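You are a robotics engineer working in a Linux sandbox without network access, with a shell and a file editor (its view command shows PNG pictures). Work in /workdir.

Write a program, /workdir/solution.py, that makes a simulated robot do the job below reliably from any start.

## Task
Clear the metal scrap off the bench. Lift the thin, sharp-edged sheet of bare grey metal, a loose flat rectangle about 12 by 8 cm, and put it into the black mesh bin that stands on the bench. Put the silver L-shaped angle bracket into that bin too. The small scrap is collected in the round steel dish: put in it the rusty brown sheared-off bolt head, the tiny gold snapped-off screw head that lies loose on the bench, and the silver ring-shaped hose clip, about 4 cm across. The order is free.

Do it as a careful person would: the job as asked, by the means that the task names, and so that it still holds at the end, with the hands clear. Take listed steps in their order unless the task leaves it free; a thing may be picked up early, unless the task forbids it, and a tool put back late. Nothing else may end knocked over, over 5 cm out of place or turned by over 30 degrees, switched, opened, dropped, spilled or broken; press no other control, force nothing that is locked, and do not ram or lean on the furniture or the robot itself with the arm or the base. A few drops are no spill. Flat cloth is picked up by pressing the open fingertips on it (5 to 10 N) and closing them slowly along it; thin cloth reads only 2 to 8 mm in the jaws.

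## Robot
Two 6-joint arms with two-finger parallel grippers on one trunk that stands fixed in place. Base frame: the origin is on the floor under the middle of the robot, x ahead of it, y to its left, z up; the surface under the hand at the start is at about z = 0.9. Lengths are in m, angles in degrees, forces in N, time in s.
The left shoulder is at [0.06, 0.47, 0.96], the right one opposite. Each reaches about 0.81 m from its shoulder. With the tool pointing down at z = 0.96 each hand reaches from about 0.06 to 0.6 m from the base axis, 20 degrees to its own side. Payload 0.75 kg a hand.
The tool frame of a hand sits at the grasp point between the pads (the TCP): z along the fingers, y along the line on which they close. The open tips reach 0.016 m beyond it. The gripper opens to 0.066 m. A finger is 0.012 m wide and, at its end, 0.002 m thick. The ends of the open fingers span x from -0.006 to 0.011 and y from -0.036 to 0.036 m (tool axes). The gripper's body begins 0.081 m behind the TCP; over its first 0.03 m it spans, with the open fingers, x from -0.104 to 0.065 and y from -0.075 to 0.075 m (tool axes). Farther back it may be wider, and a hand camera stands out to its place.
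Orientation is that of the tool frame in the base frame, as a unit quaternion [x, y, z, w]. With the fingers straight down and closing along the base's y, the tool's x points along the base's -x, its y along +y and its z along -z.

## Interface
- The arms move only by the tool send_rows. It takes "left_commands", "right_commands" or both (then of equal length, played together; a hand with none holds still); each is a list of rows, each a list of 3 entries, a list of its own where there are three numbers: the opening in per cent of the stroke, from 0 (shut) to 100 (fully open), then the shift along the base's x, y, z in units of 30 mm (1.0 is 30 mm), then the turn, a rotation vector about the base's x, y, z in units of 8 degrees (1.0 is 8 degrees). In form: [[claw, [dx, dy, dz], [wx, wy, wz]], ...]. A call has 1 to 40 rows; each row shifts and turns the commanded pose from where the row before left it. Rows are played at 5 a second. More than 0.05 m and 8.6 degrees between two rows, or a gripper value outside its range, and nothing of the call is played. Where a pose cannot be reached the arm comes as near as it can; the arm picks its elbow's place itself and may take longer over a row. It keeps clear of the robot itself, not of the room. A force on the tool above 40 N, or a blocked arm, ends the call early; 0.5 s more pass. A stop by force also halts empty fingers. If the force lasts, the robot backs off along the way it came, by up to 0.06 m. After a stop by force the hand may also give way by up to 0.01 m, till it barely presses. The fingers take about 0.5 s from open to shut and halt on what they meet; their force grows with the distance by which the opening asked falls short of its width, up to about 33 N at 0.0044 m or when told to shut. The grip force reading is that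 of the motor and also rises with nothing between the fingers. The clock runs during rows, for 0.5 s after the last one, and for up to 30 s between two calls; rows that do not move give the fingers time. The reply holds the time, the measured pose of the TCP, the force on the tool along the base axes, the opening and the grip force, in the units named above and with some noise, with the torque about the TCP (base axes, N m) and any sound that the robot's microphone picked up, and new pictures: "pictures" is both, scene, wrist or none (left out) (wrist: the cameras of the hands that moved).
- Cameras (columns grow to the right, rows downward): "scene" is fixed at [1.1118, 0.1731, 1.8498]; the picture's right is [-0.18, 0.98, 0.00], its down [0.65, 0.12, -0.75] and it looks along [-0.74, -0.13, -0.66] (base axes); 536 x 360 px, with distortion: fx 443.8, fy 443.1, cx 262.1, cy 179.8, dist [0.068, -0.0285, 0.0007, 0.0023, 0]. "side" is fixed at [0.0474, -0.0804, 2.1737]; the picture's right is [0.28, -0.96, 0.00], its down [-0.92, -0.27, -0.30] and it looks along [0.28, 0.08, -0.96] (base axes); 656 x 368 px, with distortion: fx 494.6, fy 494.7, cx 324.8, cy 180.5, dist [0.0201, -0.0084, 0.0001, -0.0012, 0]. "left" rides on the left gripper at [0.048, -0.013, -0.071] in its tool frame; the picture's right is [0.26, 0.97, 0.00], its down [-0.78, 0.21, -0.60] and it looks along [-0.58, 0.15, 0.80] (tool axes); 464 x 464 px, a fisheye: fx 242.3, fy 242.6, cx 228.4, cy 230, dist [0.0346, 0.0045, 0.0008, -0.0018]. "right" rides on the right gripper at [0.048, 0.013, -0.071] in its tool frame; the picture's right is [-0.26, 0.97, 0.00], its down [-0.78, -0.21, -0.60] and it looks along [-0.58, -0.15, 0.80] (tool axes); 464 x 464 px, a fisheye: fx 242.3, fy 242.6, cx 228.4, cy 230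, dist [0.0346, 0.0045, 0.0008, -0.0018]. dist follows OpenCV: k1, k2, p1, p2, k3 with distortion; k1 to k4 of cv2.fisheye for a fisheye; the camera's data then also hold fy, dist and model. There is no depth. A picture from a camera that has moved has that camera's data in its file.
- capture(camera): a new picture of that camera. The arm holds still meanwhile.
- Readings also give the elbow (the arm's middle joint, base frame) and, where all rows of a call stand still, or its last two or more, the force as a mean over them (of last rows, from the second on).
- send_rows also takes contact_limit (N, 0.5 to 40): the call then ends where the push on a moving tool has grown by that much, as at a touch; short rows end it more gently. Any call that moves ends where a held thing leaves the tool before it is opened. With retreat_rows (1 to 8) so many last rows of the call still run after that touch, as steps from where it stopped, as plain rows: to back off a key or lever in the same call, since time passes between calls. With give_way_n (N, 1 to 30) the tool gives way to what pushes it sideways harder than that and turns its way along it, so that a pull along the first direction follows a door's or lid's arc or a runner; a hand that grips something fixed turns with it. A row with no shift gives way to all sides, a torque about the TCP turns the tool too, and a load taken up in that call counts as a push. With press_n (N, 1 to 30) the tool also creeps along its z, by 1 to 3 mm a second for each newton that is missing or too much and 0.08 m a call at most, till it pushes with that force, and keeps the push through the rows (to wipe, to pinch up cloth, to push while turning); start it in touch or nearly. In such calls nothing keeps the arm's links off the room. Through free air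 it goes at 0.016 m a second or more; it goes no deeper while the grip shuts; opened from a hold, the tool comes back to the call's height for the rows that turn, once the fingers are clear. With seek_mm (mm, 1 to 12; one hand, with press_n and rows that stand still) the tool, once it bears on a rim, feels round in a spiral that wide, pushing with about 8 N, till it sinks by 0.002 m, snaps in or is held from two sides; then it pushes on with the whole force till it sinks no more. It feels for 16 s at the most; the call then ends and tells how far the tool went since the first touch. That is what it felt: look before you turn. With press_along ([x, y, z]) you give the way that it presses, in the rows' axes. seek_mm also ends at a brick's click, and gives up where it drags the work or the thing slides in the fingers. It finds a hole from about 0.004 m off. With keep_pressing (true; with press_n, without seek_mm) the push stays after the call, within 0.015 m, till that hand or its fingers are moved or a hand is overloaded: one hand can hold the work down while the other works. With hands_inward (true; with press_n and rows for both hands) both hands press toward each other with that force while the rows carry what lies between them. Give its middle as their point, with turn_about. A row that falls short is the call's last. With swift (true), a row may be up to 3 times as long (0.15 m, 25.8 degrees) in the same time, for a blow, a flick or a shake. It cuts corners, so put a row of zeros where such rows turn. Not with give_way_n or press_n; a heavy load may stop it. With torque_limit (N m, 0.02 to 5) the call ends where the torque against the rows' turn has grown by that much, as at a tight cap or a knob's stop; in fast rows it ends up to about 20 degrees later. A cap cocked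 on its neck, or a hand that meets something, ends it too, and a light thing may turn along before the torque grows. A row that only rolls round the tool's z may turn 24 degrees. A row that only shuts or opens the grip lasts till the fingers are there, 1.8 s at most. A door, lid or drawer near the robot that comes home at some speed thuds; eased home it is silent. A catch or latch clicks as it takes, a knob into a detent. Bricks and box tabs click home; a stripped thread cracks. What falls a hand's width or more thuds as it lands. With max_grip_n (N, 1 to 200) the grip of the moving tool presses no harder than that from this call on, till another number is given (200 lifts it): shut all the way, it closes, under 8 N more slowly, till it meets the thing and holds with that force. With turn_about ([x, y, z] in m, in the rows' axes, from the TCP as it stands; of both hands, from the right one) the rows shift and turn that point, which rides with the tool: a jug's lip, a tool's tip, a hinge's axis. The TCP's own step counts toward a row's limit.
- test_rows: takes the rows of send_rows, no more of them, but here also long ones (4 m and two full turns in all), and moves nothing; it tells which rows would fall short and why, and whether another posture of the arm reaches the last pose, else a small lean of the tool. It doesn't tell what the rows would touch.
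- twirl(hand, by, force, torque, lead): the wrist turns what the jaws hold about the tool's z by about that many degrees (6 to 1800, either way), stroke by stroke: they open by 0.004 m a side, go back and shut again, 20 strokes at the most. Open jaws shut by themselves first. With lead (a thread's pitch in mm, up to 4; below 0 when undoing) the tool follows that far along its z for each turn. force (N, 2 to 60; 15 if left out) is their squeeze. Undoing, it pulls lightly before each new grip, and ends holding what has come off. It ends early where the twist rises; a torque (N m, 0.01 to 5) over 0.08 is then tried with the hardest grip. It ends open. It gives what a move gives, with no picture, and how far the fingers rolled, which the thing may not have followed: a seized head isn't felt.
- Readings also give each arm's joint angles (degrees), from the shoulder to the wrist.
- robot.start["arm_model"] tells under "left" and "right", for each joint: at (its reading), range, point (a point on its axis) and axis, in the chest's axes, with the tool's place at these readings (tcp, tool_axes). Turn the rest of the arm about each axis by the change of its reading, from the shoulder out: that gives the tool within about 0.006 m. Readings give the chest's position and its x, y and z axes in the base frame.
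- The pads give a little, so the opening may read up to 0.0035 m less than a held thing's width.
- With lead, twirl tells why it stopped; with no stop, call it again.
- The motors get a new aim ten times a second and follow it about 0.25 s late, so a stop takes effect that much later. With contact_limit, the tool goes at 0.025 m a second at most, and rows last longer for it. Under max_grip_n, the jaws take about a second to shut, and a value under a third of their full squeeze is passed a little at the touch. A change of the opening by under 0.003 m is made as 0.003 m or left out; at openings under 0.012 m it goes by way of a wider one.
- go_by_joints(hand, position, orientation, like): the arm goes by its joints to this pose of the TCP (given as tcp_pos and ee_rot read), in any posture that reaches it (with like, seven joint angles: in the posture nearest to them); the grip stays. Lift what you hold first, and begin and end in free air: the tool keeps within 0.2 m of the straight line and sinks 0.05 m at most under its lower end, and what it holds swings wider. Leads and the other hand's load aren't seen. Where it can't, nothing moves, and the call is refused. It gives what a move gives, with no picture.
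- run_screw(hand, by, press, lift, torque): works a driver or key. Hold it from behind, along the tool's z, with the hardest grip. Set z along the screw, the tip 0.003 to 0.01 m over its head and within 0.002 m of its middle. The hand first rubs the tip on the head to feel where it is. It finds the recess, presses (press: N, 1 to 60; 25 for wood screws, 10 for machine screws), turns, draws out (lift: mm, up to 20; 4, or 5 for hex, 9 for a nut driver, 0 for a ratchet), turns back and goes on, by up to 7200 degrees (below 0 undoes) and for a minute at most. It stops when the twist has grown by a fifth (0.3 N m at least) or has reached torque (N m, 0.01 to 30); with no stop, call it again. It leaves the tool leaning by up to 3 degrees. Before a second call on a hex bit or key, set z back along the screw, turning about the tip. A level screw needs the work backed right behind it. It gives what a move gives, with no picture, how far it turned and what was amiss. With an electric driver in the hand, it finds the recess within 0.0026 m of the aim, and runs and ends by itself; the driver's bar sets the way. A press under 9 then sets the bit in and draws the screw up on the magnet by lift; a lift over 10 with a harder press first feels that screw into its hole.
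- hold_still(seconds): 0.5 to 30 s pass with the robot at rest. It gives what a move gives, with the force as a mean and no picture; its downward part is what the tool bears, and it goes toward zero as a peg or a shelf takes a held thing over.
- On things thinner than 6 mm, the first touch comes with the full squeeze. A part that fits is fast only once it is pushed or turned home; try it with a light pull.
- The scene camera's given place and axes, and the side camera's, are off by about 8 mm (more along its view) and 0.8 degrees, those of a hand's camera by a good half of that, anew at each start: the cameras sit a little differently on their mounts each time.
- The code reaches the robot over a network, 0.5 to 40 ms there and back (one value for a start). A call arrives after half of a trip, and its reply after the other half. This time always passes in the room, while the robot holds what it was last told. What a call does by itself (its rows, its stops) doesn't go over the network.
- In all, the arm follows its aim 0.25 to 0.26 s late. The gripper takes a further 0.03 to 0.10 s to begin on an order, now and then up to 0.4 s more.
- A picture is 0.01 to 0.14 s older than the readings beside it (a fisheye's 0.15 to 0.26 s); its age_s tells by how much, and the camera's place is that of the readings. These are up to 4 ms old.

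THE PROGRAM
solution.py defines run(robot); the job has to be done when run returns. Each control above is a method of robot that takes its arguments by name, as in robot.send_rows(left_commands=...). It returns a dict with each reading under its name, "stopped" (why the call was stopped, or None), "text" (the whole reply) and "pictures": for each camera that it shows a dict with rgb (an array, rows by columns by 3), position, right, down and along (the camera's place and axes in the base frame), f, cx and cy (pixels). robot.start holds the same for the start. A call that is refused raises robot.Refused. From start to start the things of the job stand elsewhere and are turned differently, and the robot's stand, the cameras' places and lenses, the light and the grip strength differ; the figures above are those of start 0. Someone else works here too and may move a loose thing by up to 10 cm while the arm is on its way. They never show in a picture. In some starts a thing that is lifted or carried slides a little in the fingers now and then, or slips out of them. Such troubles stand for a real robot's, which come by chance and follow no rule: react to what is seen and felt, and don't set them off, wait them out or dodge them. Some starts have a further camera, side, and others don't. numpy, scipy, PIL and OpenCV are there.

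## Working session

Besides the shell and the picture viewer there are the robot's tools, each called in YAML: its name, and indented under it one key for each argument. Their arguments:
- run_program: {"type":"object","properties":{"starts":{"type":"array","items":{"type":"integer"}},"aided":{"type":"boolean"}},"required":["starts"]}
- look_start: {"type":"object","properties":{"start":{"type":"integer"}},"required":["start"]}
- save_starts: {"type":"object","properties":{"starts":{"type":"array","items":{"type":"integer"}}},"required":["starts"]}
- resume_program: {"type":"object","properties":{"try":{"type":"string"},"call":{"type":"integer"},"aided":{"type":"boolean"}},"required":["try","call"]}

Start 0 reads:
time_s: 0.0
left_tcp_pos: [0.3003, 0.4696, 1.158]
left_ee_rot: [-0.001, 1.0, 0.001, -0.003]
left_ft_force: [-0.1, 0.9, -0.1]
left_wrist_torque: [0.0, 0.04, 0.03]
left_grip_width: 0.0659
left_grasp_force: 0.1
left_joint angles: [0.1, -19.3, 0.0, 90.8, -0.1, 108.9, 0.1]
left_elbow: [0.0168, 0.4701, 1.2628]
right_tcp_pos: [0.3001, -0.4701, 1.1582]
right_ee_rot: [0.002, 1.0, -0.001, -0.004]
right_ft_force: [0.9, 0.0, -0.4]
right_wrist_torque: [0.02, 0.02, 0.0]
right_grip_width: 0.0659
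right_grasp_force: 0.0
right_joint angles: [0.0, -19.3, 0.0, 90.8, -0.1, 108.9, 0.2]
right_elbow: [0.017, -0.4701, 1.263]
chest position: [0.0001, 0.0, 0.9599]
chest axes: [[1.0, 0.0, 0.0], [0.0, 1.0, 0.0], [0.0, 0.0, 1.0]]
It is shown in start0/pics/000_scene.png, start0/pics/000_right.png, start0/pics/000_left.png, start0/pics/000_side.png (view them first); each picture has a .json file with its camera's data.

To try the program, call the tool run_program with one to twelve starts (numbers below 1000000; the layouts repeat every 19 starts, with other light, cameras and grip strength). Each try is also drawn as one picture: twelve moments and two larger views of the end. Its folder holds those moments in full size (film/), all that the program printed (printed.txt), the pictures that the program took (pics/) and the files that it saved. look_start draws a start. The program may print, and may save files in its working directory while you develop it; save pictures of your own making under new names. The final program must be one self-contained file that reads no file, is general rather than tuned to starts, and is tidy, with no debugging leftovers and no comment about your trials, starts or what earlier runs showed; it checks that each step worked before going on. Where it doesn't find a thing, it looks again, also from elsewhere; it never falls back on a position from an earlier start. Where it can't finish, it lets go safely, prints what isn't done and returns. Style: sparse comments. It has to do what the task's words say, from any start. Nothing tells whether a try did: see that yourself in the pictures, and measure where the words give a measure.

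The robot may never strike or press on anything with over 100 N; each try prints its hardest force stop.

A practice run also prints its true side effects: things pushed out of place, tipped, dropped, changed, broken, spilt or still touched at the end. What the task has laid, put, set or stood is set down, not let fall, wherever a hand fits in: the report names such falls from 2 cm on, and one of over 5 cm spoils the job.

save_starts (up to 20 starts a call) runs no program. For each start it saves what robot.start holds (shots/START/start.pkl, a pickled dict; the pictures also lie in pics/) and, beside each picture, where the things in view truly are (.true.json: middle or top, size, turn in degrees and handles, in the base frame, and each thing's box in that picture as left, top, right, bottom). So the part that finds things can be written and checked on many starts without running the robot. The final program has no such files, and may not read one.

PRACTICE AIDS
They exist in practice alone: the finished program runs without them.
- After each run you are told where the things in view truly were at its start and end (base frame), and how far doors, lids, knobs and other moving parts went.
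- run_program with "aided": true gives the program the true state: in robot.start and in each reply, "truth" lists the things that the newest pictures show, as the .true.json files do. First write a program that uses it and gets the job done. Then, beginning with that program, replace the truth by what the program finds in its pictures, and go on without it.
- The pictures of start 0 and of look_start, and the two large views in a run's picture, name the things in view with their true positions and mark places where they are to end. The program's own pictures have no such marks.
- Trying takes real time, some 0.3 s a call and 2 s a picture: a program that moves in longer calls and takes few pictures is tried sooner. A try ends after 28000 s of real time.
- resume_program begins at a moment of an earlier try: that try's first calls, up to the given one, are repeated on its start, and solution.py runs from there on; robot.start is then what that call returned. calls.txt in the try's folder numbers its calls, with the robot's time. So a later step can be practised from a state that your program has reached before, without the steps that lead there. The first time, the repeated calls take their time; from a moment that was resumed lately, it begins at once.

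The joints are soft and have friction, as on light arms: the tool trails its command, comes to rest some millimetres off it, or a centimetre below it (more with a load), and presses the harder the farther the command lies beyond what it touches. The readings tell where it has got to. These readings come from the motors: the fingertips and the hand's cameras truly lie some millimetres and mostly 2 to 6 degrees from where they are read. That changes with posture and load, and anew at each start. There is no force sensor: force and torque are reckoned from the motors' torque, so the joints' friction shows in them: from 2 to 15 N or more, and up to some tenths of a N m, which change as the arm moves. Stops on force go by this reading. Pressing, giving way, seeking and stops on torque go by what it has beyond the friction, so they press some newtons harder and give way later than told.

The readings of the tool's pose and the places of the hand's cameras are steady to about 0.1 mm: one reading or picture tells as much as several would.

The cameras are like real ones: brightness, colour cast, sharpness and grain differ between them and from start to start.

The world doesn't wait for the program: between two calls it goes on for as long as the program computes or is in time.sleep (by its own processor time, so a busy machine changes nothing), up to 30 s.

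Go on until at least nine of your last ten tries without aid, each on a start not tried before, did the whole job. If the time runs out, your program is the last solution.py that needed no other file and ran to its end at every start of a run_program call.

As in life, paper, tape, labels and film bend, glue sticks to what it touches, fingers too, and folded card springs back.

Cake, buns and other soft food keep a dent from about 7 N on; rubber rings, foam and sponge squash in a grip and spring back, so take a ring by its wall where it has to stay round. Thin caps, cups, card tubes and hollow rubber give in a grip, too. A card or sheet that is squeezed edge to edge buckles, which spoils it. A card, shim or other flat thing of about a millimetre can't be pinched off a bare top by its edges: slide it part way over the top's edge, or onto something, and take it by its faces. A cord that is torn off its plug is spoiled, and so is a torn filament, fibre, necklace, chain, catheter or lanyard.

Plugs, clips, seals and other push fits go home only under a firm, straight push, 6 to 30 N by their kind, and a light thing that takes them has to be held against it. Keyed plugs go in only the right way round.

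```bash
cd /workdir; ls -laR . | head -50; for f in start0/pics/*.json; do echo $f; cat $f; echo; done; nproc; free -g; python3 -c "import cv2, numpy, scipy, sys; print(cv2.__version__, numpy.__version__, scipy.__version__, sys.version)"; pip list 2>/dev/null
```

```text
.:
total 16
drwxr-xr-x  4 agent agent 4096 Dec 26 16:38 .
drwxr-xr-x 22 root  root  4096 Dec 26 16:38 ..
drwxr-xr-x  2 agent agent 4096 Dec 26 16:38 pics
drwxr-xr-x  3 agent agent 4096 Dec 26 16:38 start0

./pics:
total 8
drwxr-xr-x 2 agent agent 4096 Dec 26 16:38 .
drwxr-xr-x 4 agent agent 4096 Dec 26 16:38 ..

./start0:
total 12
drwxr-xr-x 3 agent agent 4096 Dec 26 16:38 .
drwxr-xr-x 4 agent agent 4096 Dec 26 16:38 ..
drwxr-xr-x 2 agent agent 4096 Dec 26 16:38 pics

./start0/pics:
total 1068
drwxr-xr-x 2 agent agent   4096 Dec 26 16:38 .
drwxr-xr-x 3 agent agent   4096 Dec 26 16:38 ..
-rw-r--r-- 1 agent agent    272 Jan  1  1970 000_left.json
-rw-r--r-- 1 agent agent 235805 Jan  1  1970 000_left.png
-rw-r--r-- 1 agent agent    274 Jan  1  1970 000_right.json
-rw-r--r-- 1 agent agent 245011 Jan  1  1970 000_right.png
-rw-r--r-- 1 agent agent    270 Jan  1  1970 000_scene.json
-rw-r--r-- 1 agent agent 278716 Jan  1  1970 000_scene.png
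-rw-r--r-- 1 agent agent    277 Jan  1  1970 000_side.json
-rw-r--r-- 1 agent agent 301434 Jan  1  1970 000_side.png
start0/pics/000_left.json
{"position": [0.2533, 0.4571, 1.228], "right": [-0.2574, 0.9663, 0.0046], "down": [0.7799, 0.205, 0.5914], "along": [0.5705, 0.1558, -0.8063], "f": 242.3, "cx": 228.4, "cy": 230.0, "fy": 242.6, "dist": [0.0346, 0.0045, 0.0008, -0.0018], "model": "fisheye", "age_s": 0.156}
start0/pics/000_right.json
{"position": [0.2524, -0.4569, 1.2294], "right": [0.2594, 0.9657, -0.002], "down": [0.7794, -0.2081, 0.591], "along": [0.5703, -0.155, -0.8067], "f": 242.3, "cx": 228.4, "cy": 230.0, "fy": 242.6, "dist": [0.0346, 0.0045, 0.0008, -0.0018], "model": "fisheye", "age_s": 0.202}
start0/pics/000_scene.json
{"position": [1.1118, 0.1731, 1.8498], "right": [-0.1781, 0.984, 0.0], "down": [0.6465, 0.117, -0.7539], "along": [-0.7419, -0.1343, -0.657], "f": 443.8, "cx": 262.1, "cy": 179.8, "fy": 443.1, "dist": [0.068, -0.0285, 0.0007, 0.0023, 0], "model": "radial", "age_s": 0.1}
start0/pics/000_side.json
{"position": [0.0474, -0.0804, 2.1737], "right": [0.284, -0.9588, 0.0], "down": [-0.9161, -0.2713, -0.2953], "along": [0.2832, 0.0839, -0.9554], "f": 494.6, "cx": 324.8, "cy": 180.5, "fy": 494.7, "dist": [0.0201, -0.0084, 0.0001, -0.0012, 0], "model": "radial", "age_s": 0.063}
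2
               total        used        free      shared  buff/cache   available
Mem:               3           0           3           0           0           3
Swap:              0           0           0
4.12.0 2.3.5 1.16.1 3.13.15 (main, Aug  5 2026, 12:25:43) [GCC 15.3.0]
```

View /workdir/start0/pics/000_scene.png

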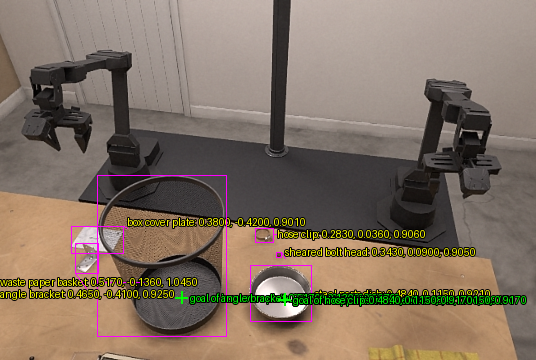

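View /workdir/start0/pics/000_side.png

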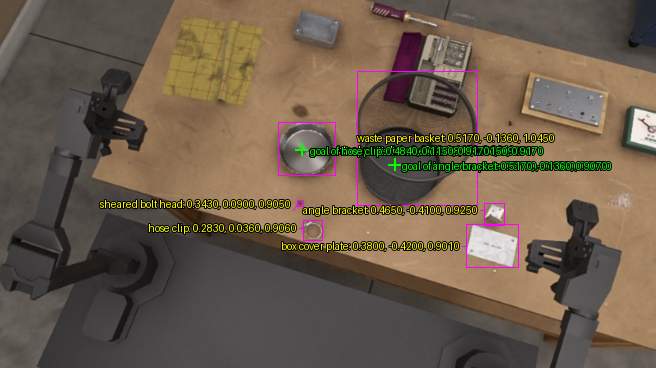

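View /workdir/start0/pics/000_left.png

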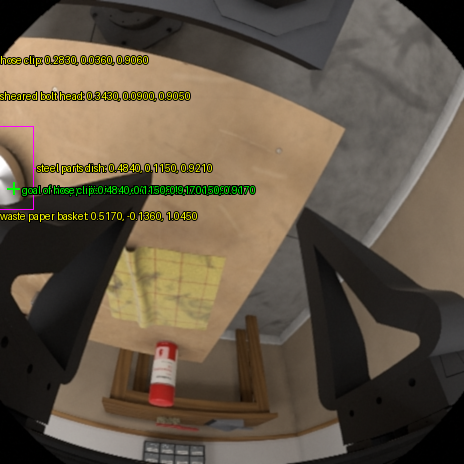

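View /workdir/start0/pics/000_right.png

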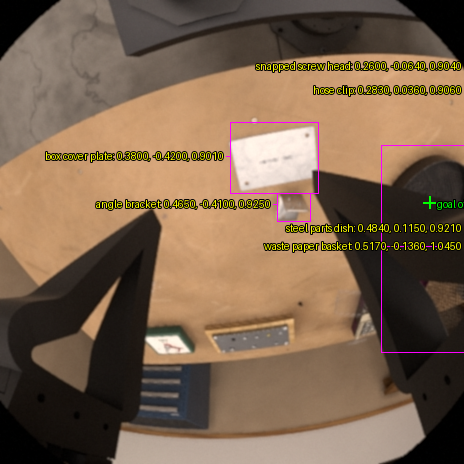

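save_starts:
  starts: [0,1,2,3,4,5,6,7,8,9,10,11,12,13,14,15,16,17,18]

```text
shots/0: start.pkl, pics/000_scene.true.json, pics/000_right.true.json, pics/000_left.true.json, pics/000_side.true.json
shots/1: start.pkl, pics/000_scene.true.json, pics/000_right.true.json, pics/000_left.true.json, pics/000_side.true.json
shots/2: start.pkl, pics/000_scene.true.json, pics/000_right.true.json, pics/000_left.true.json, pics/000_side.true.json
shots/3: start.pkl, pics/000_scene.true.json, pics/000_right.true.json, pics/000_left.true.json, pics/000_side.true.json
shots/4: start.pkl, pics/000_scene.true.json, pics/000_right.true.json, pics/000_left.true.json, pics/000_side.true.json
shots/5: start.pkl, pics/000_scene.true.json, pics/000_right.true.json, pics/000_left.true.json, pics/000_side.true.json
shots/6: start.pkl, pics/000_scene.true.json, pics/000_right.true.json, pics/000_left.true.json, pics/000_side.true.json
shots/7: start.pkl, pics/000_scene.true.json, pics/000_right.true.json, pics/000_left.true.json, pics/000_side.true.json
shots/8: start.pkl, pics/000_scene.true.json, pics/000_right.true.json, pics/000_left.true.json, pics/000_side.true.json
shots/9: start.pkl, pics/000_scene.true.json, pics/000_right.true.json, pics/000_left.true.json, pics/000_side.true.json
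shots/10: start.pkl, pics/000_scene.true.json, pics/000_right.true.json, pics/000_left.true.json, pics/000_side.true.json
shots/11: start.pkl, pics/000_scene.true.json, pics/000_right.true.json, pics/000_left.true.json, pics/000_side.true.json
shots/12: start.pkl, pics/000_scene.true.json, pics/000_right.true.json, pics/000_left.true.json, pics/000_side.true.json
shots/13: start.pkl, pics/000_scene.true.json, pics/000_right.true.json, pics/000_left.true.json, pics/000_side.true.json
shots/14: start.pkl, pics/000_scene.true.json, pics/000_right.true.json, pics/000_left.true.json, pics/000_side.true.json
shots/15: start.pkl, pics/000_scene.true.json, pics/000_right.true.json, pics/000_left.true.json, pics/000_side.true.json
shots/16: start.pkl, pics/000_scene.true.json, pics/000_right.true.json, pics/000_left.true.json, pics/000_side.true.json
shots/17: start.pkl, pics/000_scene.true.json, pics/000_right.true.json, pics/000_left.true.json, pics/000_side.true.json
shots/18: start.pkl, pics/000_scene.true.json, pics/000_right.true.json, pics/000_left.true.json, pics/000_side.true.json
```

```bash
cd /workdir; ls shots/0 shots/0/pics; cat shots/0/pics/000_scene.true.json; echo; cat shots/0/pics/000_right.true.json; python3 -c "
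import pickle,pprint
d=pickle.load(open('shots/0/start.pkl','rb'))
for k,v in d.items():
    if k=='pictures':
        for c,p in v.items():
            print(c,{a:(b if a!='rgb' else b.shape) for a,b in p.items()})
    else: print(k); pprint.pprint(v,width=200)
"
```

```text
shots/0:
pics
start.pkl

shots/0/pics:
000_left.json
000_left.png
000_left.true.json
000_right.json
000_right.png
000_right.true.json
000_scene.json
000_scene.png
000_scene.true.json
000_side.json
000_side.png
000_side.true.json
{"time_s": 0.0, "things": [{"name": "box cover plate", "centre": [0.38, -0.42, 0.901], "size": [0.12, 0.08, 0.003], "yaw": -90.0, "tilt": 0, "foot_top_z": [0.9, 0.903], "box": [71, 226, 123, 253]}, {"name": "waste paper basket", "centre": [0.517, -0.136, 1.045], "size": [0.26, 0.26, 0.29], "yaw": 179.0, "tilt": 0, "foot_top_z": [0.9, 1.19], "box": [97, 175, 226, 336]}, {"name": "angle bracket", "centre": [0.465, -0.41, 0.925], "size": [0.05, 0.035, 0.05], "yaw": -13.0, "tilt": 0, "foot_top_z": [0.9, 0.95], "box": [75, 243, 98, 273]}, {"name": "sheared bolt head", "centre": [0.343, 0.09, 0.905], "size": [0.015, 0.013, 0.009], "yaw": -147.0, "tilt": 0, "foot_top_z": [0.9, 0.909], "box": [276, 252, 281, 257]}, {"name": "steel parts dish", "centre": [0.484, 0.115, 0.921], "size": [0.15, 0.146, 0.042], "yaw": 11.0, "tilt": 0, "foot_top_z": [0.9, 0.942], "box": [250, 265, 311, 321]}, {"name": "snapped screw head", "centre": [0.26, -0.064, 0.904], "size": [0.01, 0.01, 0.008], "yaw": 51.0, "tilt": 0, "foot_top_z": [0.9, 0.908]}, {"name": "hose clip", "centre": [0.283, 0.036, 0.906], "size": [0.042, 0.049, 0.012], "yaw": 137.0, "tilt": 0, "foot_top_z": [0.9, 0.912], "box": [255, 228, 273, 242]}]}
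{"time_s": 0.0, "things": [{"name": "box cover plate", "centre": [0.38, -0.42, 0.901], "size": [0.12, 0.08, 0.003], "yaw": -90.0, "tilt": 0, "foot_top_z": [0.9, 0.903], "box": [230, 122, 318, 193]}, {"name": "waste paper basket", "centre": [0.517, -0.136, 1.045], "size": [0.26, 0.26, 0.29], "yaw": 179.0, "tilt": 0, "foot_top_z": [0.9, 1.19], "box": [381, 145, 513, 352]}, {"name": "angle bracket", "centre": [0.465, -0.41, 0.925], "size": [0.05, 0.035, 0.05], "yaw": -13.0, "tilt": 0, "foot_top_z": [0.9, 0.95], "box": [277, 193, 310, 221]}, {"name": "sheared bolt head", "centre": [0.343, 0.09, 0.905], "size": [0.015, 0.013, 0.009], "yaw": -147.0, "tilt": 0, "foot_top_z": [0.9, 0.909]}, {"name": "steel parts dish", "centre": [0.484, 0.115, 0.921], "size": [0.15, 0.146, 0.042], "yaw": 11.0, "tilt": 0, "foot_top_z": [0.9, 0.942], "box": [481, 143, 516, 207]}, {"name": "snapped screw head", "centre": [0.26, -0.064, 0.904], "size": [0.01, 0.01, 0.008], "yaw": 51.0, "tilt": 0, "foot_top_z": [0.9, 0.908], "box": [465, 63, 475, 75]}, {"name": "hose clip", "centre": [0.283, 0.036, 0.906], "size": [0.042, 0.049, 0.012], "yaw": 137.0, "tilt": 0, "foot_top_z": [0.9, 0.912], "box": [491, 84, 496, 94]}]}stopped
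None
text
('time_s: 0.0\n'
 'left_tcp_pos: [0.3003, 0.4696, 1.158]\n'
 'left_ee_rot: [-0.001, 1.0, 0.001, -0.003]\n'
 'left_ft_force: [-0.1, 0.9, -0.1]\n'
 'left_wrist_torque: [0.0, 0.04, 0.03]\n'
 'left_grip_width: 0.0659\n'
 'left_grasp_force: 0.1\n'
 'left_joint angles: [0.1, -19.3, 0.0, 90.8, -0.1, 108.9, 0.1]\n'
 'left_elbow: [0.0168, 0.4701, 1.2628]\n'
 'right_tcp_pos: [0.3001, -0.4701, 1.1582]\n'
 'right_ee_rot: [0.002, 1.0, -0.001, -0.004]\n'
 'right_ft_force: [0.9, 0.0, -0.4]\n'
 'right_wrist_torque: [0.02, 0.02, 0.0]\n'
 'right_grip_width: 0.0659\n'
 'right_grasp_force: 0.0\n'
 'right_joint angles: [0.0, -19.3, 0.0, 90.8, -0.1, 108.9, 0.2]\n'
 'right_elbow: [0.017, -0.4701, 1.263]\n'
 'chest position: [0.0001, 0.0, 0.9599]\n'
 'chest axes: [[1.0, 0.0, 0.0], [0.0, 1.0, 0.0], [0.0, 0.0, 1.0]]')
time_s
0.0
left_tcp_pos
[0.3003, 0.4696, 1.158]
left_ee_rot
[-0.001, 1.0, 0.001, -0.003]
left_ft_force
[-0.1, 0.9, -0.1]
left_wrist_torque
[0.0, 0.04, 0.03]
left_grip_width
0.0659
left_grasp_force
0.1
left_joint angles
[0.1, -19.3, 0.0, 90.8, -0.1, 108.9, 0.1]
left_elbow
[0.0168, 0.4701, 1.2628]
right_tcp_pos
[0.3001, -0.4701, 1.1582]
right_ee_rot
[0.002, 1.0, -0.001, -0.004]
right_ft_force
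[0.9, 0.0, -0.4]
right_wrist_torque
[0.02, 0.02, 0.0]
right_grip_width
0.0659
right_grasp_force
0.0
right_joint angles
[0.0, -19.3, 0.0, 90.8, -0.1, 108.9, 0.2]
right_elbow
[0.017, -0.4701, 1.263]
chest position
[0.0001, 0.0, 0.9599]
chest axes
[[1.0, 0.0, 0.0], [0.0, 1.0, 0.0], [0.0, 0.0, 1.0]]
scene {'position': array([1.1118, 0.1731, 1.8498]), 'right': array([-0.1781,  0.984 ,  0.    ]), 'down': array([ 0.6465,  0.117 , -0.7539]), 'along': array([-0.7419, -0.1343, -0.657 ]), 'f': 443.8, 'cx': 262.1, 'cy': 179.8, 'fy': 443.1, 'dist': array([ 0.068 , -0.0285,  0.0007,  0.0023,  0.    ]), 'model': 'radial', 'age_s': 0.1, 'rgb': (360, 536, 3)}
right {'position': array([ 0.2524, -0.4569,  1.2294]), 'right': array([ 0.2594,  0.9657, -0.002 ]), 'down': array([ 0.7794, -0.2081,  0.591 ]), 'along': array([ 0.5703, -0.155 , -0.8067]), 'f': 242.3, 'cx': 228.4, 'cy': 230.0, 'fy': 242.6, 'dist': array([ 0.0346,  0.0045,  0.0008, -0.0018]), 'model': 'fisheye', 'age_s': 0.202, 'rgb': (464, 464, 3)}
left {'position': array([0.2533, 0.4571, 1.228 ]), 'right': array([-0.2574,  0.9663,  0.0046]), 'down': array([0.7799, 0.205 , 0.5914]), 'along': array([ 0.5705,  0.1558, -0.8063]), 'f': 242.3, 'cx': 228.4, 'cy': 230.0, 'fy': 242.6, 'dist': array([ 0.0346,  0.0045,  0.0008, -0.0018]), 'model': 'fisheye', 'age_s': 0.156, 'rgb': (464, 464, 3)}
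side {'position': array([ 0.0474, -0.0804,  2.1737]), 'right': array([ 0.284 , -0.9588,  0.    ]), 'down': array([-0.9161, -0.2713, -0.2953]), 'along': array([ 0.2832,  0.0839, -0.9554]), 'f': 494.6, 'cx': 324.8, 'cy': 180.5, 'fy': 494.7, 'dist': array([ 0.0201, -0.0084,  0.0001, -0.0012,  0.    ]), 'model': 'radial', 'age_s': 0.063, 'rgb': (368, 656, 3)}
arm_model
{'left': {'at': [0.12, -19.26, 0.0, 90.81, -0.08, 108.89, 0.13],
          'axis': [[0.0, 0.0, -1.0], [0.002, 1.0, 0.0], [0.0, 0.0, 0.0], [0.002, 1.0, 0.0], [-0.9486, 0.0019, -0.3165], [0.0016, 1.0, 0.0014], [0.0077, -0.0014, 1.0]],
          'point': [[0.06, 0.47, -0.0481], [0.06, 0.47, 0.0], [0.06, 0.47, 0.0], [0.0173, 0.4701, 0.3029], [0.207, 0.4697, 0.3661], [0.3018, 0.4695, 0.3978], [0.301, 0.4697, 0.2931]],
          'range': [[-175.0, 175.0], [-104.0, 70.0], [0.0, 0.0], [2.0, 178.0], [-175.0, 175.0], [-105.0, 126.0], [-175.0, 175.0]],
          'slides': [False, False, False, False, False, False, False],
          'tcp': [0.3004, 0.4698, 0.1981],
          'tool_axes': [[-1.0, -0.0015, 0.0069], [-0.0015, 1.0, 0.0014], [-0.0069, 0.0014, -1.0]]},
 'right': {'at': [0.05, -19.28, 0.0, 90.81, -0.09, 108.91, 0.17],
           'axis': [[0.0, 0.0, 1.0], [-0.0009, 1.0, 0.0], [0.0, 0.0, 0.0], [-0.0009, 1.0, 0.0], [0.9485, 0.0008, 0.3168], [-0.0004, 1.0, -0.0015], [-0.0077, -0.0015, -1.0]],
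           'point': [[0.06, -0.47, -0.048], [0.06, -0.47, 0.0], [0.06, -0.47, 0.0], [0.0171, -0.47, 0.3028], [0.2068, -0.4699, 0.3662], [0.3017, -0.4698, 0.3979], [0.3009, -0.4699, 0.2931]],
           'range': [[-175.0, 175.0], [-104.0, 70.0], [0.0, 0.0], [2.0, 178.0], [-175.0, 175.0], [-105.0, 126.0], [-175.0, 175.0]],
           'slides': [False, False, False, False, False, False, False],
           'tcp': [0.3002, -0.4701, 0.1981],
           'tool_axes': [[-1.0, 0.0034, 0.0069], [0.0033, 1.0, -0.0015], [-0.0069, -0.0015, -1.0]]}}
```

```bash
cd /workdir; cat > tab.py <<'E'
import json,glob,pickle,sys
for s in range(19):
    th={}
    for f in glob.glob(f'shots/{s}/pics/*.true.json'):
        for t in json.load(open(f))['things']: th[t['name']]=t
    d=pickle.load(open(f'shots/{s}/start.pkl','rb'))
    print('---',s,list(d['pictures']),d['left_tcp_pos'],d['right_tcp_pos'],[ (c,p['position'].round(2).tolist(),p['rgb'].shape,p['f']) for c,p in d['pictures'].items() if c in('scene','side')])
    for n in sorted(th):
        t=th[n];print('   ',n.ljust(22),t['centre'],t['size'],t['yaw'],t['tilt'],t['foot_top_z'])
E
python3 tab.py
python3 - <<'E'
import cv2,numpy as np
for cam in ['scene','side']:
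  for k in range(0,19,6):
    ims=[]
    for s in range(k,k+6):
        im=cv2.imread(f'/workdir/shots/{s}/pics/000_{cam}.png') if s<19 else None
        c=np.zeros((400,700,3),np.uint8)
        if im is not None:
            h,w=im.shape[:2]; c[:min(h,400),:min(w,700)]=im[:400,:700]
        cv2.putText(c,str(s),(5,25),0,1,(0,0,255),2)
        ims.append(c)
    cv2.imwrite(f'/workdir/pics/m_{cam}_{k}.png',np.vstack([np.hstack(ims[i:i+2]) for i in (0,2,4)]))
E
```

```text
--- 0 ['scene', 'right', 'left', 'side'] [0.3003, 0.4696, 1.158] [0.3001, -0.4701, 1.1582] [('scene', [1.11, 0.17, 1.85], (360, 536, 3), 443.8), ('side', [0.05, -0.08, 2.17], (368, 656, 3), 494.6)]
    angle bracket          [0.465, -0.41, 0.925] [0.05, 0.035, 0.05] -13.0 0 [0.9, 0.95]
    box cover plate        [0.38, -0.42, 0.901] [0.12, 0.08, 0.003] -90.0 0 [0.9, 0.903]
    hose clip              [0.283, 0.036, 0.906] [0.042, 0.049, 0.012] 137.0 0 [0.9, 0.912]
    sheared bolt head      [0.343, 0.09, 0.905] [0.015, 0.013, 0.009] -147.0 0 [0.9, 0.909]
    snapped screw head     [0.26, -0.064, 0.904] [0.01, 0.01, 0.008] 51.0 0 [0.9, 0.908]
    steel parts dish       [0.484, 0.115, 0.921] [0.15, 0.146, 0.042] 11.0 0 [0.9, 0.942]
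    waste paper basket     [0.517, -0.136, 1.045] [0.26, 0.26, 0.29] 179.0 0 [0.9, 1.19]
--- 1 ['scene', 'right', 'left', 'side'] [0.3004, 0.4698, 1.1583] [0.3004, -0.4696, 1.1581] [('scene', [0.51, -1.0, 2.0], (360, 536, 3), 477.5), ('side', [0.07, 0.11, 2.09], (368, 656, 3), 331.7)]
    angle bracket          [0.466, -0.317, 0.925] [0.05, 0.035, 0.05] -75.0 0 [0.9, 0.95]
    box cover plate        [0.38, -0.32, 0.901] [0.12, 0.08, 0.003] -90.0 0 [0.9, 0.903]
    hose clip              [0.27, 0.011, 0.906] [0.042, 0.049, 0.012] 1.0 0 [0.9, 0.912]
    sheared bolt head      [0.296, 0.21, 0.905] [0.015, 0.013, 0.009] 175.0 0 [0.9, 0.909]
    snapped screw head     [0.317, 0.11, 0.904] [0.01, 0.01, 0.008] 31.0 0 [0.9, 0.908]
    steel parts dish       [0.458, 0.262, 0.921] [0.15, 0.146, 0.042] -76.0 0 [0.9, 0.942]
    waste paper basket     [0.553, -0.115, 1.045] [0.26, 0.26, 0.29] 180.0 0 [0.9, 1.19]
--- 2 ['scene', 'right', 'left', 'side'] [0.3004, 0.4705, 1.158] [0.3003, -0.4701, 1.1585] [('scene', [0.06, 0.57, 1.98], (360, 536, 3), 382.0), ('side', [0.66, -0.18, 2.16], (368, 656, 3), 458.3)]
    angle bracket          [0.498, -0.466, 0.925] [0.05, 0.035, 0.05] 122.0 0 [0.9, 0.95]
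    box cover plate        [0.38, -0.32, 0.901] [0.12, 0.08, 0.003] -90.0 0 [0.9, 0.903]
    hose clip              [0.309, 0.101, 0.906] [0.042, 0.049, 0.012] 27.0 0 [0.9, 0.912]
    sheared bolt head      [0.334, 0.2, 0.905] [0.015, 0.013, 0.009] -80.0 0 [0.9, 0.909]
    snapped screw head     [0.322, -0.012, 0.904] [0.01, 0.01, 0.008] -75.0 0 [0.9, 0.908]
    steel parts dish       [0.487, 0.232, 0.921] [0.15, 0.146, 0.042] 95.0 0 [0.9, 0.942]
    waste paper basket     [0.53, -0.1, 1.045] [0.26, 0.26, 0.29] -90.0 0 [0.9, 1.19]
--- 3 ['scene', 'right', 'left', 'side'] [0.3001, 0.4702, 1.1576] [0.3003, -0.4698, 1.1586] [('scene', [0.3, 0.67, 1.94], (360, 536, 3), 342.0), ('side', [0.48, 0.07, 2.19], (368, 656, 3), 466.6)]
    angle bracket          [0.461, -0.289, 0.925] [0.05, 0.035, 0.05] 157.0 0 [0.9, 0.95]
    box cover plate        [0.38, -0.12, 0.901] [0.12, 0.08, 0.003] -90.0 0 [0.9, 0.903]
    hose clip              [0.272, 0.211, 0.906] [0.042, 0.049, 0.012] -147.0 0 [0.9, 0.912]
    sheared bolt head      [0.363, 0.452, 0.905] [0.015, 0.013, 0.009] -68.0 0 [0.9, 0.909]
    snapped screw head     [0.29, 0.095, 0.904] [0.01, 0.01, 0.008] -149.0 0 [0.9, 0.908]
    steel parts dish       [0.502, 0.377, 0.921] [0.15, 0.146, 0.042] -70.0 0 [0.9, 0.942]
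    ten millimetre nut     [0.6, -0.565, 0.904] [0.019, 0.016, 0.008] -90.0 0 [0.9, 0.908]
    ten millimetre washer  [0.57, -0.615, 0.901] [0.024, 0.024, 0.003] -65.0 0 [0.9, 0.903]
    waste paper basket     [0.508, 0.127, 1.045] [0.26, 0.26, 0.29] -174.0 0 [0.9, 1.19]
--- 4 ['scene', 'right', 'left', 'side'] [0.3003, 0.4698, 1.1581] [0.3007, -0.4701, 1.1581] [('scene', [0.1, 0.75, 1.79], (360, 536, 3), 316.8), ('side', [0.79, -0.12, 2.12], (368, 656, 3), 498.4)]
    angle bracket          [0.513, -0.444, 0.925] [0.05, 0.035, 0.05] 41.0 0 [0.9, 0.95]
    box cover plate        [0.43, -0.37, 0.901] [0.12, 0.08, 0.003] -90.0 0 [0.9, 0.903]
    hose clip              [0.367, 0.071, 0.906] [0.042, 0.049, 0.012] 179.0 0 [0.9, 0.912]
    sheared bolt head      [0.449, 0.072, 0.905] [0.015, 0.013, 0.009] -77.0 0 [0.9, 0.909]
    snapped screw head     [0.333, 0.007, 0.904] [0.01, 0.01, 0.008] -24.0 0 [0.9, 0.908]
    steel parts dish       [0.549, 0.228, 0.921] [0.15, 0.146, 0.042] 11.0 0 [0.9, 0.942]
    waste paper basket     [0.556, -0.174, 1.045] [0.26, 0.26, 0.29] 3.0 0 [0.9, 1.19]
--- 5 ['scene', 'right', 'left', 'side'] [0.3002, 0.4705, 1.1584] [0.3002, -0.4702, 1.1583] [('scene', [-0.06, 0.57, 1.9], (360, 536, 3), 323.0), ('side', [0.57, -0.18, 2.2], (368, 656, 3), 393.3)]
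    angle bracket          [0.533, -0.491, 0.925] [0.05, 0.035, 0.05] 1.0 0 [0.9, 0.95]
    box cover plate        [0.43, -0.37, 0.901] [0.12, 0.08, 0.003] -90.0 0 [0.9, 0.903]
    hose clip              [0.342, 0.093, 0.906] [0.042, 0.049, 0.012] 15.0 0 [0.9, 0.912]
    sheared bolt head      [0.404, 0.293, 0.905] [0.015, 0.013, 0.009] -124.0 0 [0.9, 0.909]
    snapped screw head     [0.353, -0.026, 0.904] [0.01, 0.01, 0.008] 13.0 0 [0.9, 0.908]
    steel parts dish       [0.521, 0.209, 0.921] [0.15, 0.146, 0.042] -174.0 0 [0.9, 0.942]
    waste paper basket     [0.568, -0.16, 1.045] [0.26, 0.26, 0.29] -89.0 0 [0.9, 1.19]
--- 6 ['scene', 'right', 'left', 'side'] [0.3005, 0.4702, 1.1578] [0.3007, -0.47, 1.1588] [('scene', [0.0, 0.43, 1.94], (360, 536, 3), 312.6), ('side', [0.69, -0.0, 2.09], (368, 656, 3), 498.4)]
    angle bracket          [0.451, -0.339, 0.925] [0.05, 0.035, 0.05] -162.0 0 [0.9, 0.95]
    box cover plate        [0.38, -0.32, 0.901] [0.12, 0.08, 0.003] -90.0 0 [0.9, 0.903]
    hose clip              [0.37, 0.224, 0.906] [0.042, 0.049, 0.012] -1.0 0 [0.9, 0.912]
    sheared bolt head      [0.382, 0.31, 0.905] [0.015, 0.013, 0.009] 115.0 0 [0.9, 0.909]
    snapped screw head     [0.261, -0.039, 0.904] [0.01, 0.01, 0.008] 114.0 0 [0.9, 0.908]
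    steel parts dish       [0.499, 0.243, 0.921] [0.15, 0.146, 0.042] -166.0 0 [0.9, 0.942]
    waste paper basket     [0.53, -0.1, 1.045] [0.26, 0.26, 0.29] -90.0 0 [0.9, 1.19]
--- 7 ['scene', 'right', 'left', 'side'] [0.3004, 0.4699, 1.1578] [0.3005, -0.4703, 1.1587] [('scene', [0.13, 0.71, 1.88], (360, 536, 3), 321.3), ('side', [0.62, 0.21, 2.16], (368, 656, 3), 498.4)]
    angle bracket          [0.478, -0.267, 0.925] [0.05, 0.035, 0.05] 53.0 0 [0.9, 0.95]
    box cover plate        [0.38, -0.12, 0.901] [0.12, 0.08, 0.003] -90.0 0 [0.9, 0.903]
    hose clip              [0.341, 0.175, 0.906] [0.042, 0.049, 0.012] -48.0 0 [0.9, 0.912]
    sheared bolt head      [0.328, 0.363, 0.905] [0.015, 0.013, 0.009] -74.0 0 [0.9, 0.909]
    snapped screw head     [0.257, 0.205, 0.904] [0.01, 0.01, 0.008] 16.0 0 [0.9, 0.908]
    steel parts dish       [0.486, 0.419, 0.921] [0.15, 0.146, 0.042] 78.0 0 [0.9, 0.942]
    ten millimetre nut     [0.6, -0.565, 0.904] [0.019, 0.016, 0.008] -90.0 0 [0.9, 0.908]
    ten millimetre washer  [0.57, -0.615, 0.901] [0.024, 0.024, 0.003] -65.0 0 [0.9, 0.903]
    waste paper basket     [0.539, 0.08, 1.045] [0.26, 0.26, 0.29] 86.0 0 [0.9, 1.19]
--- 8 ['scene', 'right', 'left', 'side'] [0.3006, 0.4701, 1.1581] [0.3006, -0.4697, 1.1587] [('scene', [0.42, 0.6, 1.98], (360, 536, 3), 371.5), ('side', [0.01, 0.1, 2.12], (368, 656, 3), 387.2)]
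    angle bracket          [0.397, -0.435, 0.925] [0.05, 0.035, 0.05] -80.0 0 [0.9, 0.95]
    box cover plate        [0.38, -0.32, 0.901] [0.12, 0.08, 0.003] -90.0 0 [0.9, 0.903]
    hose clip              [0.296, -0.002, 0.906] [0.042, 0.049, 0.012] -12.0 0 [0.9, 0.912]
    sheared bolt head      [0.326, 0.24, 0.905] [0.015, 0.013, 0.009] -19.0 0 [0.9, 0.909]
    snapped screw head     [0.323, -0.097, 0.904] [0.01, 0.01, 0.008] 148.0 0 [0.9, 0.908]
    steel parts dish       [0.451, 0.299, 0.921] [0.15, 0.146, 0.042] -33.0 0 [0.9, 0.942]
    waste paper basket     [0.521, -0.111, 1.045] [0.26, 0.26, 0.29] -98.0 0 [0.9, 1.19]
--- 9 ['scene', 'right', 'left', 'side'] [0.3006, 0.4698, 1.1581] [0.3006, -0.4698, 1.1583] [('scene', [-0.07, -0.75, 1.83], (360, 536, 3), 335.9), ('side', [0.64, -0.14, 2.2], (368, 656, 3), 409.2)]
    angle bracket          [0.406, -0.555, 0.925] [0.05, 0.035, 0.05] 7.0 0 [0.9, 0.95]
    box cover plate        [0.38, -0.42, 0.901] [0.12, 0.08, 0.003] -90.0 0 [0.9, 0.903]
    hose clip              [0.342, 0.077, 0.906] [0.042, 0.049, 0.012] 50.0 0 [0.9, 0.912]
    sheared bolt head      [0.289, 0.234, 0.905] [0.015, 0.013, 0.009] 71.0 0 [0.9, 0.909]
    snapped screw head     [0.29, -0.191, 0.904] [0.01, 0.01, 0.008] -30.0 0 [0.9, 0.908]
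    steel parts dish       [0.475, 0.134, 0.921] [0.15, 0.146, 0.042] 87.0 0 [0.9, 0.942]
    waste paper basket     [0.532, -0.16, 1.045] [0.26, 0.26, 0.29] 82.0 0 [0.9, 1.19]
--- 10 ['scene', 'right', 'left', 'side'] [0.2999, 0.4698, 1.1577] [0.3004, -0.47, 1.1585] [('scene', [-0.15, 0.5, 1.84], (360, 536, 3), 356.3), ('side', [0.25, 0.08, 2.15], (368, 656, 3), 487.4)]
    angle bracket          [0.496, -0.237, 0.925] [0.05, 0.035, 0.05] -6.0 0 [0.9, 0.95]
    box cover plate        [0.38, -0.12, 0.901] [0.12, 0.08, 0.003] -90.0 0 [0.9, 0.903]
    hose clip              [0.279, 0.28, 0.906] [0.042, 0.049, 0.012] 117.0 0 [0.9, 0.912]
    sheared bolt head      [0.32, 0.368, 0.905] [0.015, 0.013, 0.009] -12.0 0 [0.9, 0.909]
    snapped screw head     [0.354, 0.178, 0.904] [0.01, 0.01, 0.008] 77.0 0 [0.9, 0.908]
    steel parts dish       [0.492, 0.338, 0.921] [0.15, 0.146, 0.042] -163.0 0 [0.9, 0.942]
    ten millimetre nut     [0.6, -0.565, 0.904] [0.019, 0.016, 0.008] -90.0 0 [0.9, 0.908]
    ten millimetre washer  [0.57, -0.615, 0.901] [0.024, 0.024, 0.003] -65.0 0 [0.9, 0.903]
    waste paper basket     [0.511, 0.094, 1.045] [0.26, 0.26, 0.29] 93.0 0 [0.9, 1.19]
--- 11 ['scene', 'right', 'left', 'side'] [0.3003, 0.4698, 1.1578] [0.3005, -0.4704, 1.1582] [('scene', [1.74, 0.62, 2.15], (360, 536, 3), 477.5), ('side', [0.29, -0.05, 2.22], (368, 656, 3), 390.4)]
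    angle bracket          [0.473, -0.271, 0.925] [0.05, 0.035, 0.05] 48.0 0 [0.9, 0.95]
    box cover plate        [0.38, -0.12, 0.901] [0.12, 0.08, 0.003] -90.0 0 [0.9, 0.903]
    hose clip              [0.271, 0.23, 0.906] [0.042, 0.049, 0.012] 110.0 0 [0.9, 0.912]
    sheared bolt head      [0.304, 0.375, 0.905] [0.015, 0.013, 0.009] -46.0 0 [0.9, 0.909]
    snapped screw head     [0.34, 0.358, 0.904] [0.01, 0.01, 0.008] -8.0 0 [0.9, 0.908]
    steel parts dish       [0.498, 0.458, 0.921] [0.15, 0.146, 0.042] 103.0 0 [0.9, 0.942]
    ten millimetre nut     [0.6, -0.565, 0.904] [0.019, 0.016, 0.008] -90.0 0 [0.9, 0.908]
    ten millimetre washer  [0.57, -0.615, 0.901] [0.024, 0.024, 0.003] -65.0 0 [0.9, 0.903]
    waste paper basket     [0.511, 0.131, 1.045] [0.26, 0.26, 0.29] -80.0 0 [0.9, 1.19]
--- 12 ['scene', 'right', 'left', 'side'] [0.3003, 0.4706, 1.1582] [0.3006, -0.4705, 1.1583] [('scene', [1.2, -0.11, 1.82], (360, 536, 3), 438.5), ('side', [0.5, -0.47, 2.17], (368, 656, 3), 359.4)]
    angle bracket          [0.405, -0.581, 0.925] [0.05, 0.035, 0.05] -41.0 0 [0.9, 0.95]
    box cover plate        [0.38, -0.42, 0.901] [0.12, 0.08, 0.003] -90.0 0 [0.9, 0.903]
    hose clip              [0.443, 0.02, 0.906] [0.042, 0.049, 0.012] -58.0 0 [0.9, 0.912]
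    sheared bolt head      [0.291, 0.13, 0.905] [0.015, 0.013, 0.009] -148.0 0 [0.9, 0.909]
    snapped screw head     [0.253, 0.014, 0.904] [0.01, 0.01, 0.008] -107.0 0 [0.9, 0.908]
    steel parts dish       [0.455, 0.194, 0.921] [0.15, 0.146, 0.042] -39.0 0 [0.9, 0.942]
    waste paper basket     [0.53, -0.2, 1.045] [0.26, 0.26, 0.29] -90.0 0 [0.9, 1.19]
--- 13 ['scene', 'right', 'left', 'side'] [0.3002, 0.47, 1.1581] [0.3007, -0.47, 1.1587] [('scene', [0.46, -0.67, 1.91], (360, 536, 3), 349.8), ('side', [0.29, 0.11, 2.18], (368, 656, 3), 377.2)]
    angle bracket          [0.509, -0.335, 0.925] [0.05, 0.035, 0.05] 19.0 0 [0.9, 0.95]
    box cover plate        [0.43, -0.37, 0.901] [0.12, 0.08, 0.003] -90.0 0 [0.9, 0.903]
    hose clip              [0.438, 0.09, 0.906] [0.042, 0.049, 0.012] 171.0 0 [0.9, 0.912]
    sheared bolt head      [0.316, 0.213, 0.905] [0.015, 0.013, 0.009] 163.0 0 [0.9, 0.909]
    snapped screw head     [0.415, -0.118, 0.904] [0.01, 0.01, 0.008] 166.0 0 [0.9, 0.908]
    steel parts dish       [0.531, 0.233, 0.921] [0.15, 0.146, 0.042] 26.0 0 [0.9, 0.942]
    waste paper basket     [0.58, -0.15, 1.045] [0.26, 0.26, 0.29] -90.0 0 [0.9, 1.19]
--- 14 ['scene', 'right', 'left', 'side'] [0.3004, 0.4702, 1.158] [0.3007, -0.4698, 1.1587] [('scene', [0.21, 0.6, 1.95], (360, 536, 3), 335.0), ('side', [0.1, 0.0, 2.14], (368, 656, 3), 436.4)]
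    angle bracket          [0.446, -0.418, 0.925] [0.05, 0.035, 0.05] 153.0 0 [0.9, 0.95]
    box cover plate        [0.38, -0.32, 0.901] [0.12, 0.08, 0.003] -90.0 0 [0.9, 0.903]
    hose clip              [0.325, 0.103, 0.906] [0.042, 0.049, 0.012] 11.0 0 [0.9, 0.912]
    sheared bolt head      [0.425, 0.326, 0.905] [0.015, 0.013, 0.009] -122.0 0 [0.9, 0.909]
    snapped screw head     [0.362, 0.005, 0.904] [0.01, 0.01, 0.008] -59.0 0 [0.9, 0.908]
    steel parts dish       [0.498, 0.153, 0.921] [0.15, 0.146, 0.042] 77.0 0 [0.9, 0.942]
    waste paper basket     [0.545, -0.125, 1.045] [0.26, 0.26, 0.29] -179.0 0 [0.9, 1.19]
--- 15 ['scene', 'right', 'left', 'side'] [0.3, 0.4698, 1.1581] [0.3007, -0.4696, 1.1581] [('scene', [0.23, 0.85, 2.25], (360, 536, 3), 477.5), ('side', [0.31, -0.07, 2.22], (368, 656, 3), 474.3)]
    angle bracket          [0.469, -0.482, 0.925] [0.05, 0.035, 0.05] 89.0 0 [0.9, 0.95]
    box cover plate        [0.38, -0.37, 0.901] [0.12, 0.08, 0.003] -90.0 0 [0.9, 0.903]
    hose clip              [0.281, -0.046, 0.906] [0.042, 0.049, 0.012] 100.0 0 [0.9, 0.912]
    sheared bolt head      [0.451, 0.074, 0.905] [0.015, 0.013, 0.009] 1.0 0 [0.9, 0.909]
    snapped screw head     [0.373, 0.014, 0.904] [0.01, 0.01, 0.008] -56.0 0 [0.9, 0.908]
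    steel parts dish       [0.477, 0.216, 0.921] [0.15, 0.146, 0.042] 11.0 0 [0.9, 0.942]
    waste paper basket     [0.533, -0.165, 1.045] [0.26, 0.26, 0.29] 86.0 0 [0.9, 1.19]
--- 16 ['scene', 'right', 'left', 'side'] [0.3008, 0.4705, 1.1581] [0.3006, -0.4701, 1.1584] [('scene', [0.2, -0.71, 1.96], (360, 536, 3), 362.2), ('side', [0.19, 0.06, 2.2], (368, 656, 3), 341.4)]
    angle bracket          [0.438, -0.559, 0.925] [0.05, 0.035, 0.05] 104.0 0 [0.9, 0.95]
    box cover plate        [0.43, -0.42, 0.901] [0.12, 0.08, 0.003] -90.0 0 [0.9, 0.903]
    hose clip              [0.443, 0.015, 0.906] [0.042, 0.049, 0.012] -10.0 0 [0.9, 0.912]
    sheared bolt head      [0.408, 0.26, 0.905] [0.015, 0.013, 0.009] -40.0 0 [0.9, 0.909]
    snapped screw head     [0.372, -0.049, 0.904] [0.01, 0.01, 0.008] 111.0 0 [0.9, 0.908]
    steel parts dish       [0.536, 0.184, 0.921] [0.15, 0.146, 0.042] -82.0 0 [0.9, 0.942]
    waste paper basket     [0.606, -0.248, 1.045] [0.26, 0.26, 0.29] 0.0 0 [0.9, 1.19]
--- 17 ['scene', 'right', 'left', 'side'] [0.2998, 0.4696, 1.1581] [0.3006, -0.4696, 1.1579] [('scene', [0.46, 0.96, 2.15], (360, 536, 3), 466.1), ('side', [0.34, 0.37, 2.13], (368, 656, 3), 454.3)]
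    angle bracket          [0.523, -0.325, 0.925] [0.05, 0.035, 0.05] 54.0 0 [0.9, 0.95]
    box cover plate        [0.43, -0.17, 0.901] [0.12, 0.08, 0.003] -90.0 0 [0.9, 0.903]
    hose clip              [0.337, 0.217, 0.906] [0.042, 0.049, 0.012] 60.0 0 [0.9, 0.912]
    sheared bolt head      [0.511, 0.445, 0.905] [0.015, 0.013, 0.009] 27.0 0 [0.9, 0.909]
    snapped screw head     [0.375, 0.129, 0.904] [0.01, 0.01, 0.008] 90.0 0 [0.9, 0.908]
    steel parts dish       [0.541, 0.333, 0.921] [0.15, 0.146, 0.042] 83.0 0 [0.9, 0.942]
    waste paper basket     [0.566, 0.1, 1.045] [0.26, 0.26, 0.29] 89.0 0 [0.9, 1.19]
--- 18 ['scene', 'right', 'left', 'side'] [0.3004, 0.4703, 1.1578] [0.3004, -0.4696, 1.1582] [('scene', [-0.05, 0.46, 1.97], (360, 536, 3), 342.6), ('side', [0.23, -0.11, 2.17], (368, 656, 3), 421.3)]
    angle bracket          [0.459, -0.278, 0.925] [0.05, 0.035, 0.05] 56.0 0 [0.9, 0.95]
    box cover plate        [0.38, -0.12, 0.901] [0.12, 0.08, 0.003] -90.0 0 [0.9, 0.903]
    hose clip              [0.38, 0.365, 0.906] [0.042, 0.049, 0.012] -136.0 0 [0.9, 0.912]
    sheared bolt head      [0.255, 0.357, 0.905] [0.015, 0.013, 0.009] -8.0 0 [0.9, 0.909]
    snapped screw head     [0.257, 0.148, 0.904] [0.01, 0.01, 0.008] 48.0 0 [0.9, 0.908]
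    steel parts dish       [0.5, 0.37, 0.921] [0.15, 0.146, 0.042] -90.0 0 [0.9, 0.942]
    ten millimetre nut     [0.6, -0.565, 0.904] [0.019, 0.016, 0.008] -90.0 0 [0.9, 0.908]
    ten millimetre washer  [0.57, -0.615, 0.901] [0.024, 0.024, 0.003] -65.0 0 [0.9, 0.903]
    waste paper basket     [0.53, 0.1, 1.045] [0.26, 0.26, 0.29] -90.0 0 [0.9, 1.19]
```

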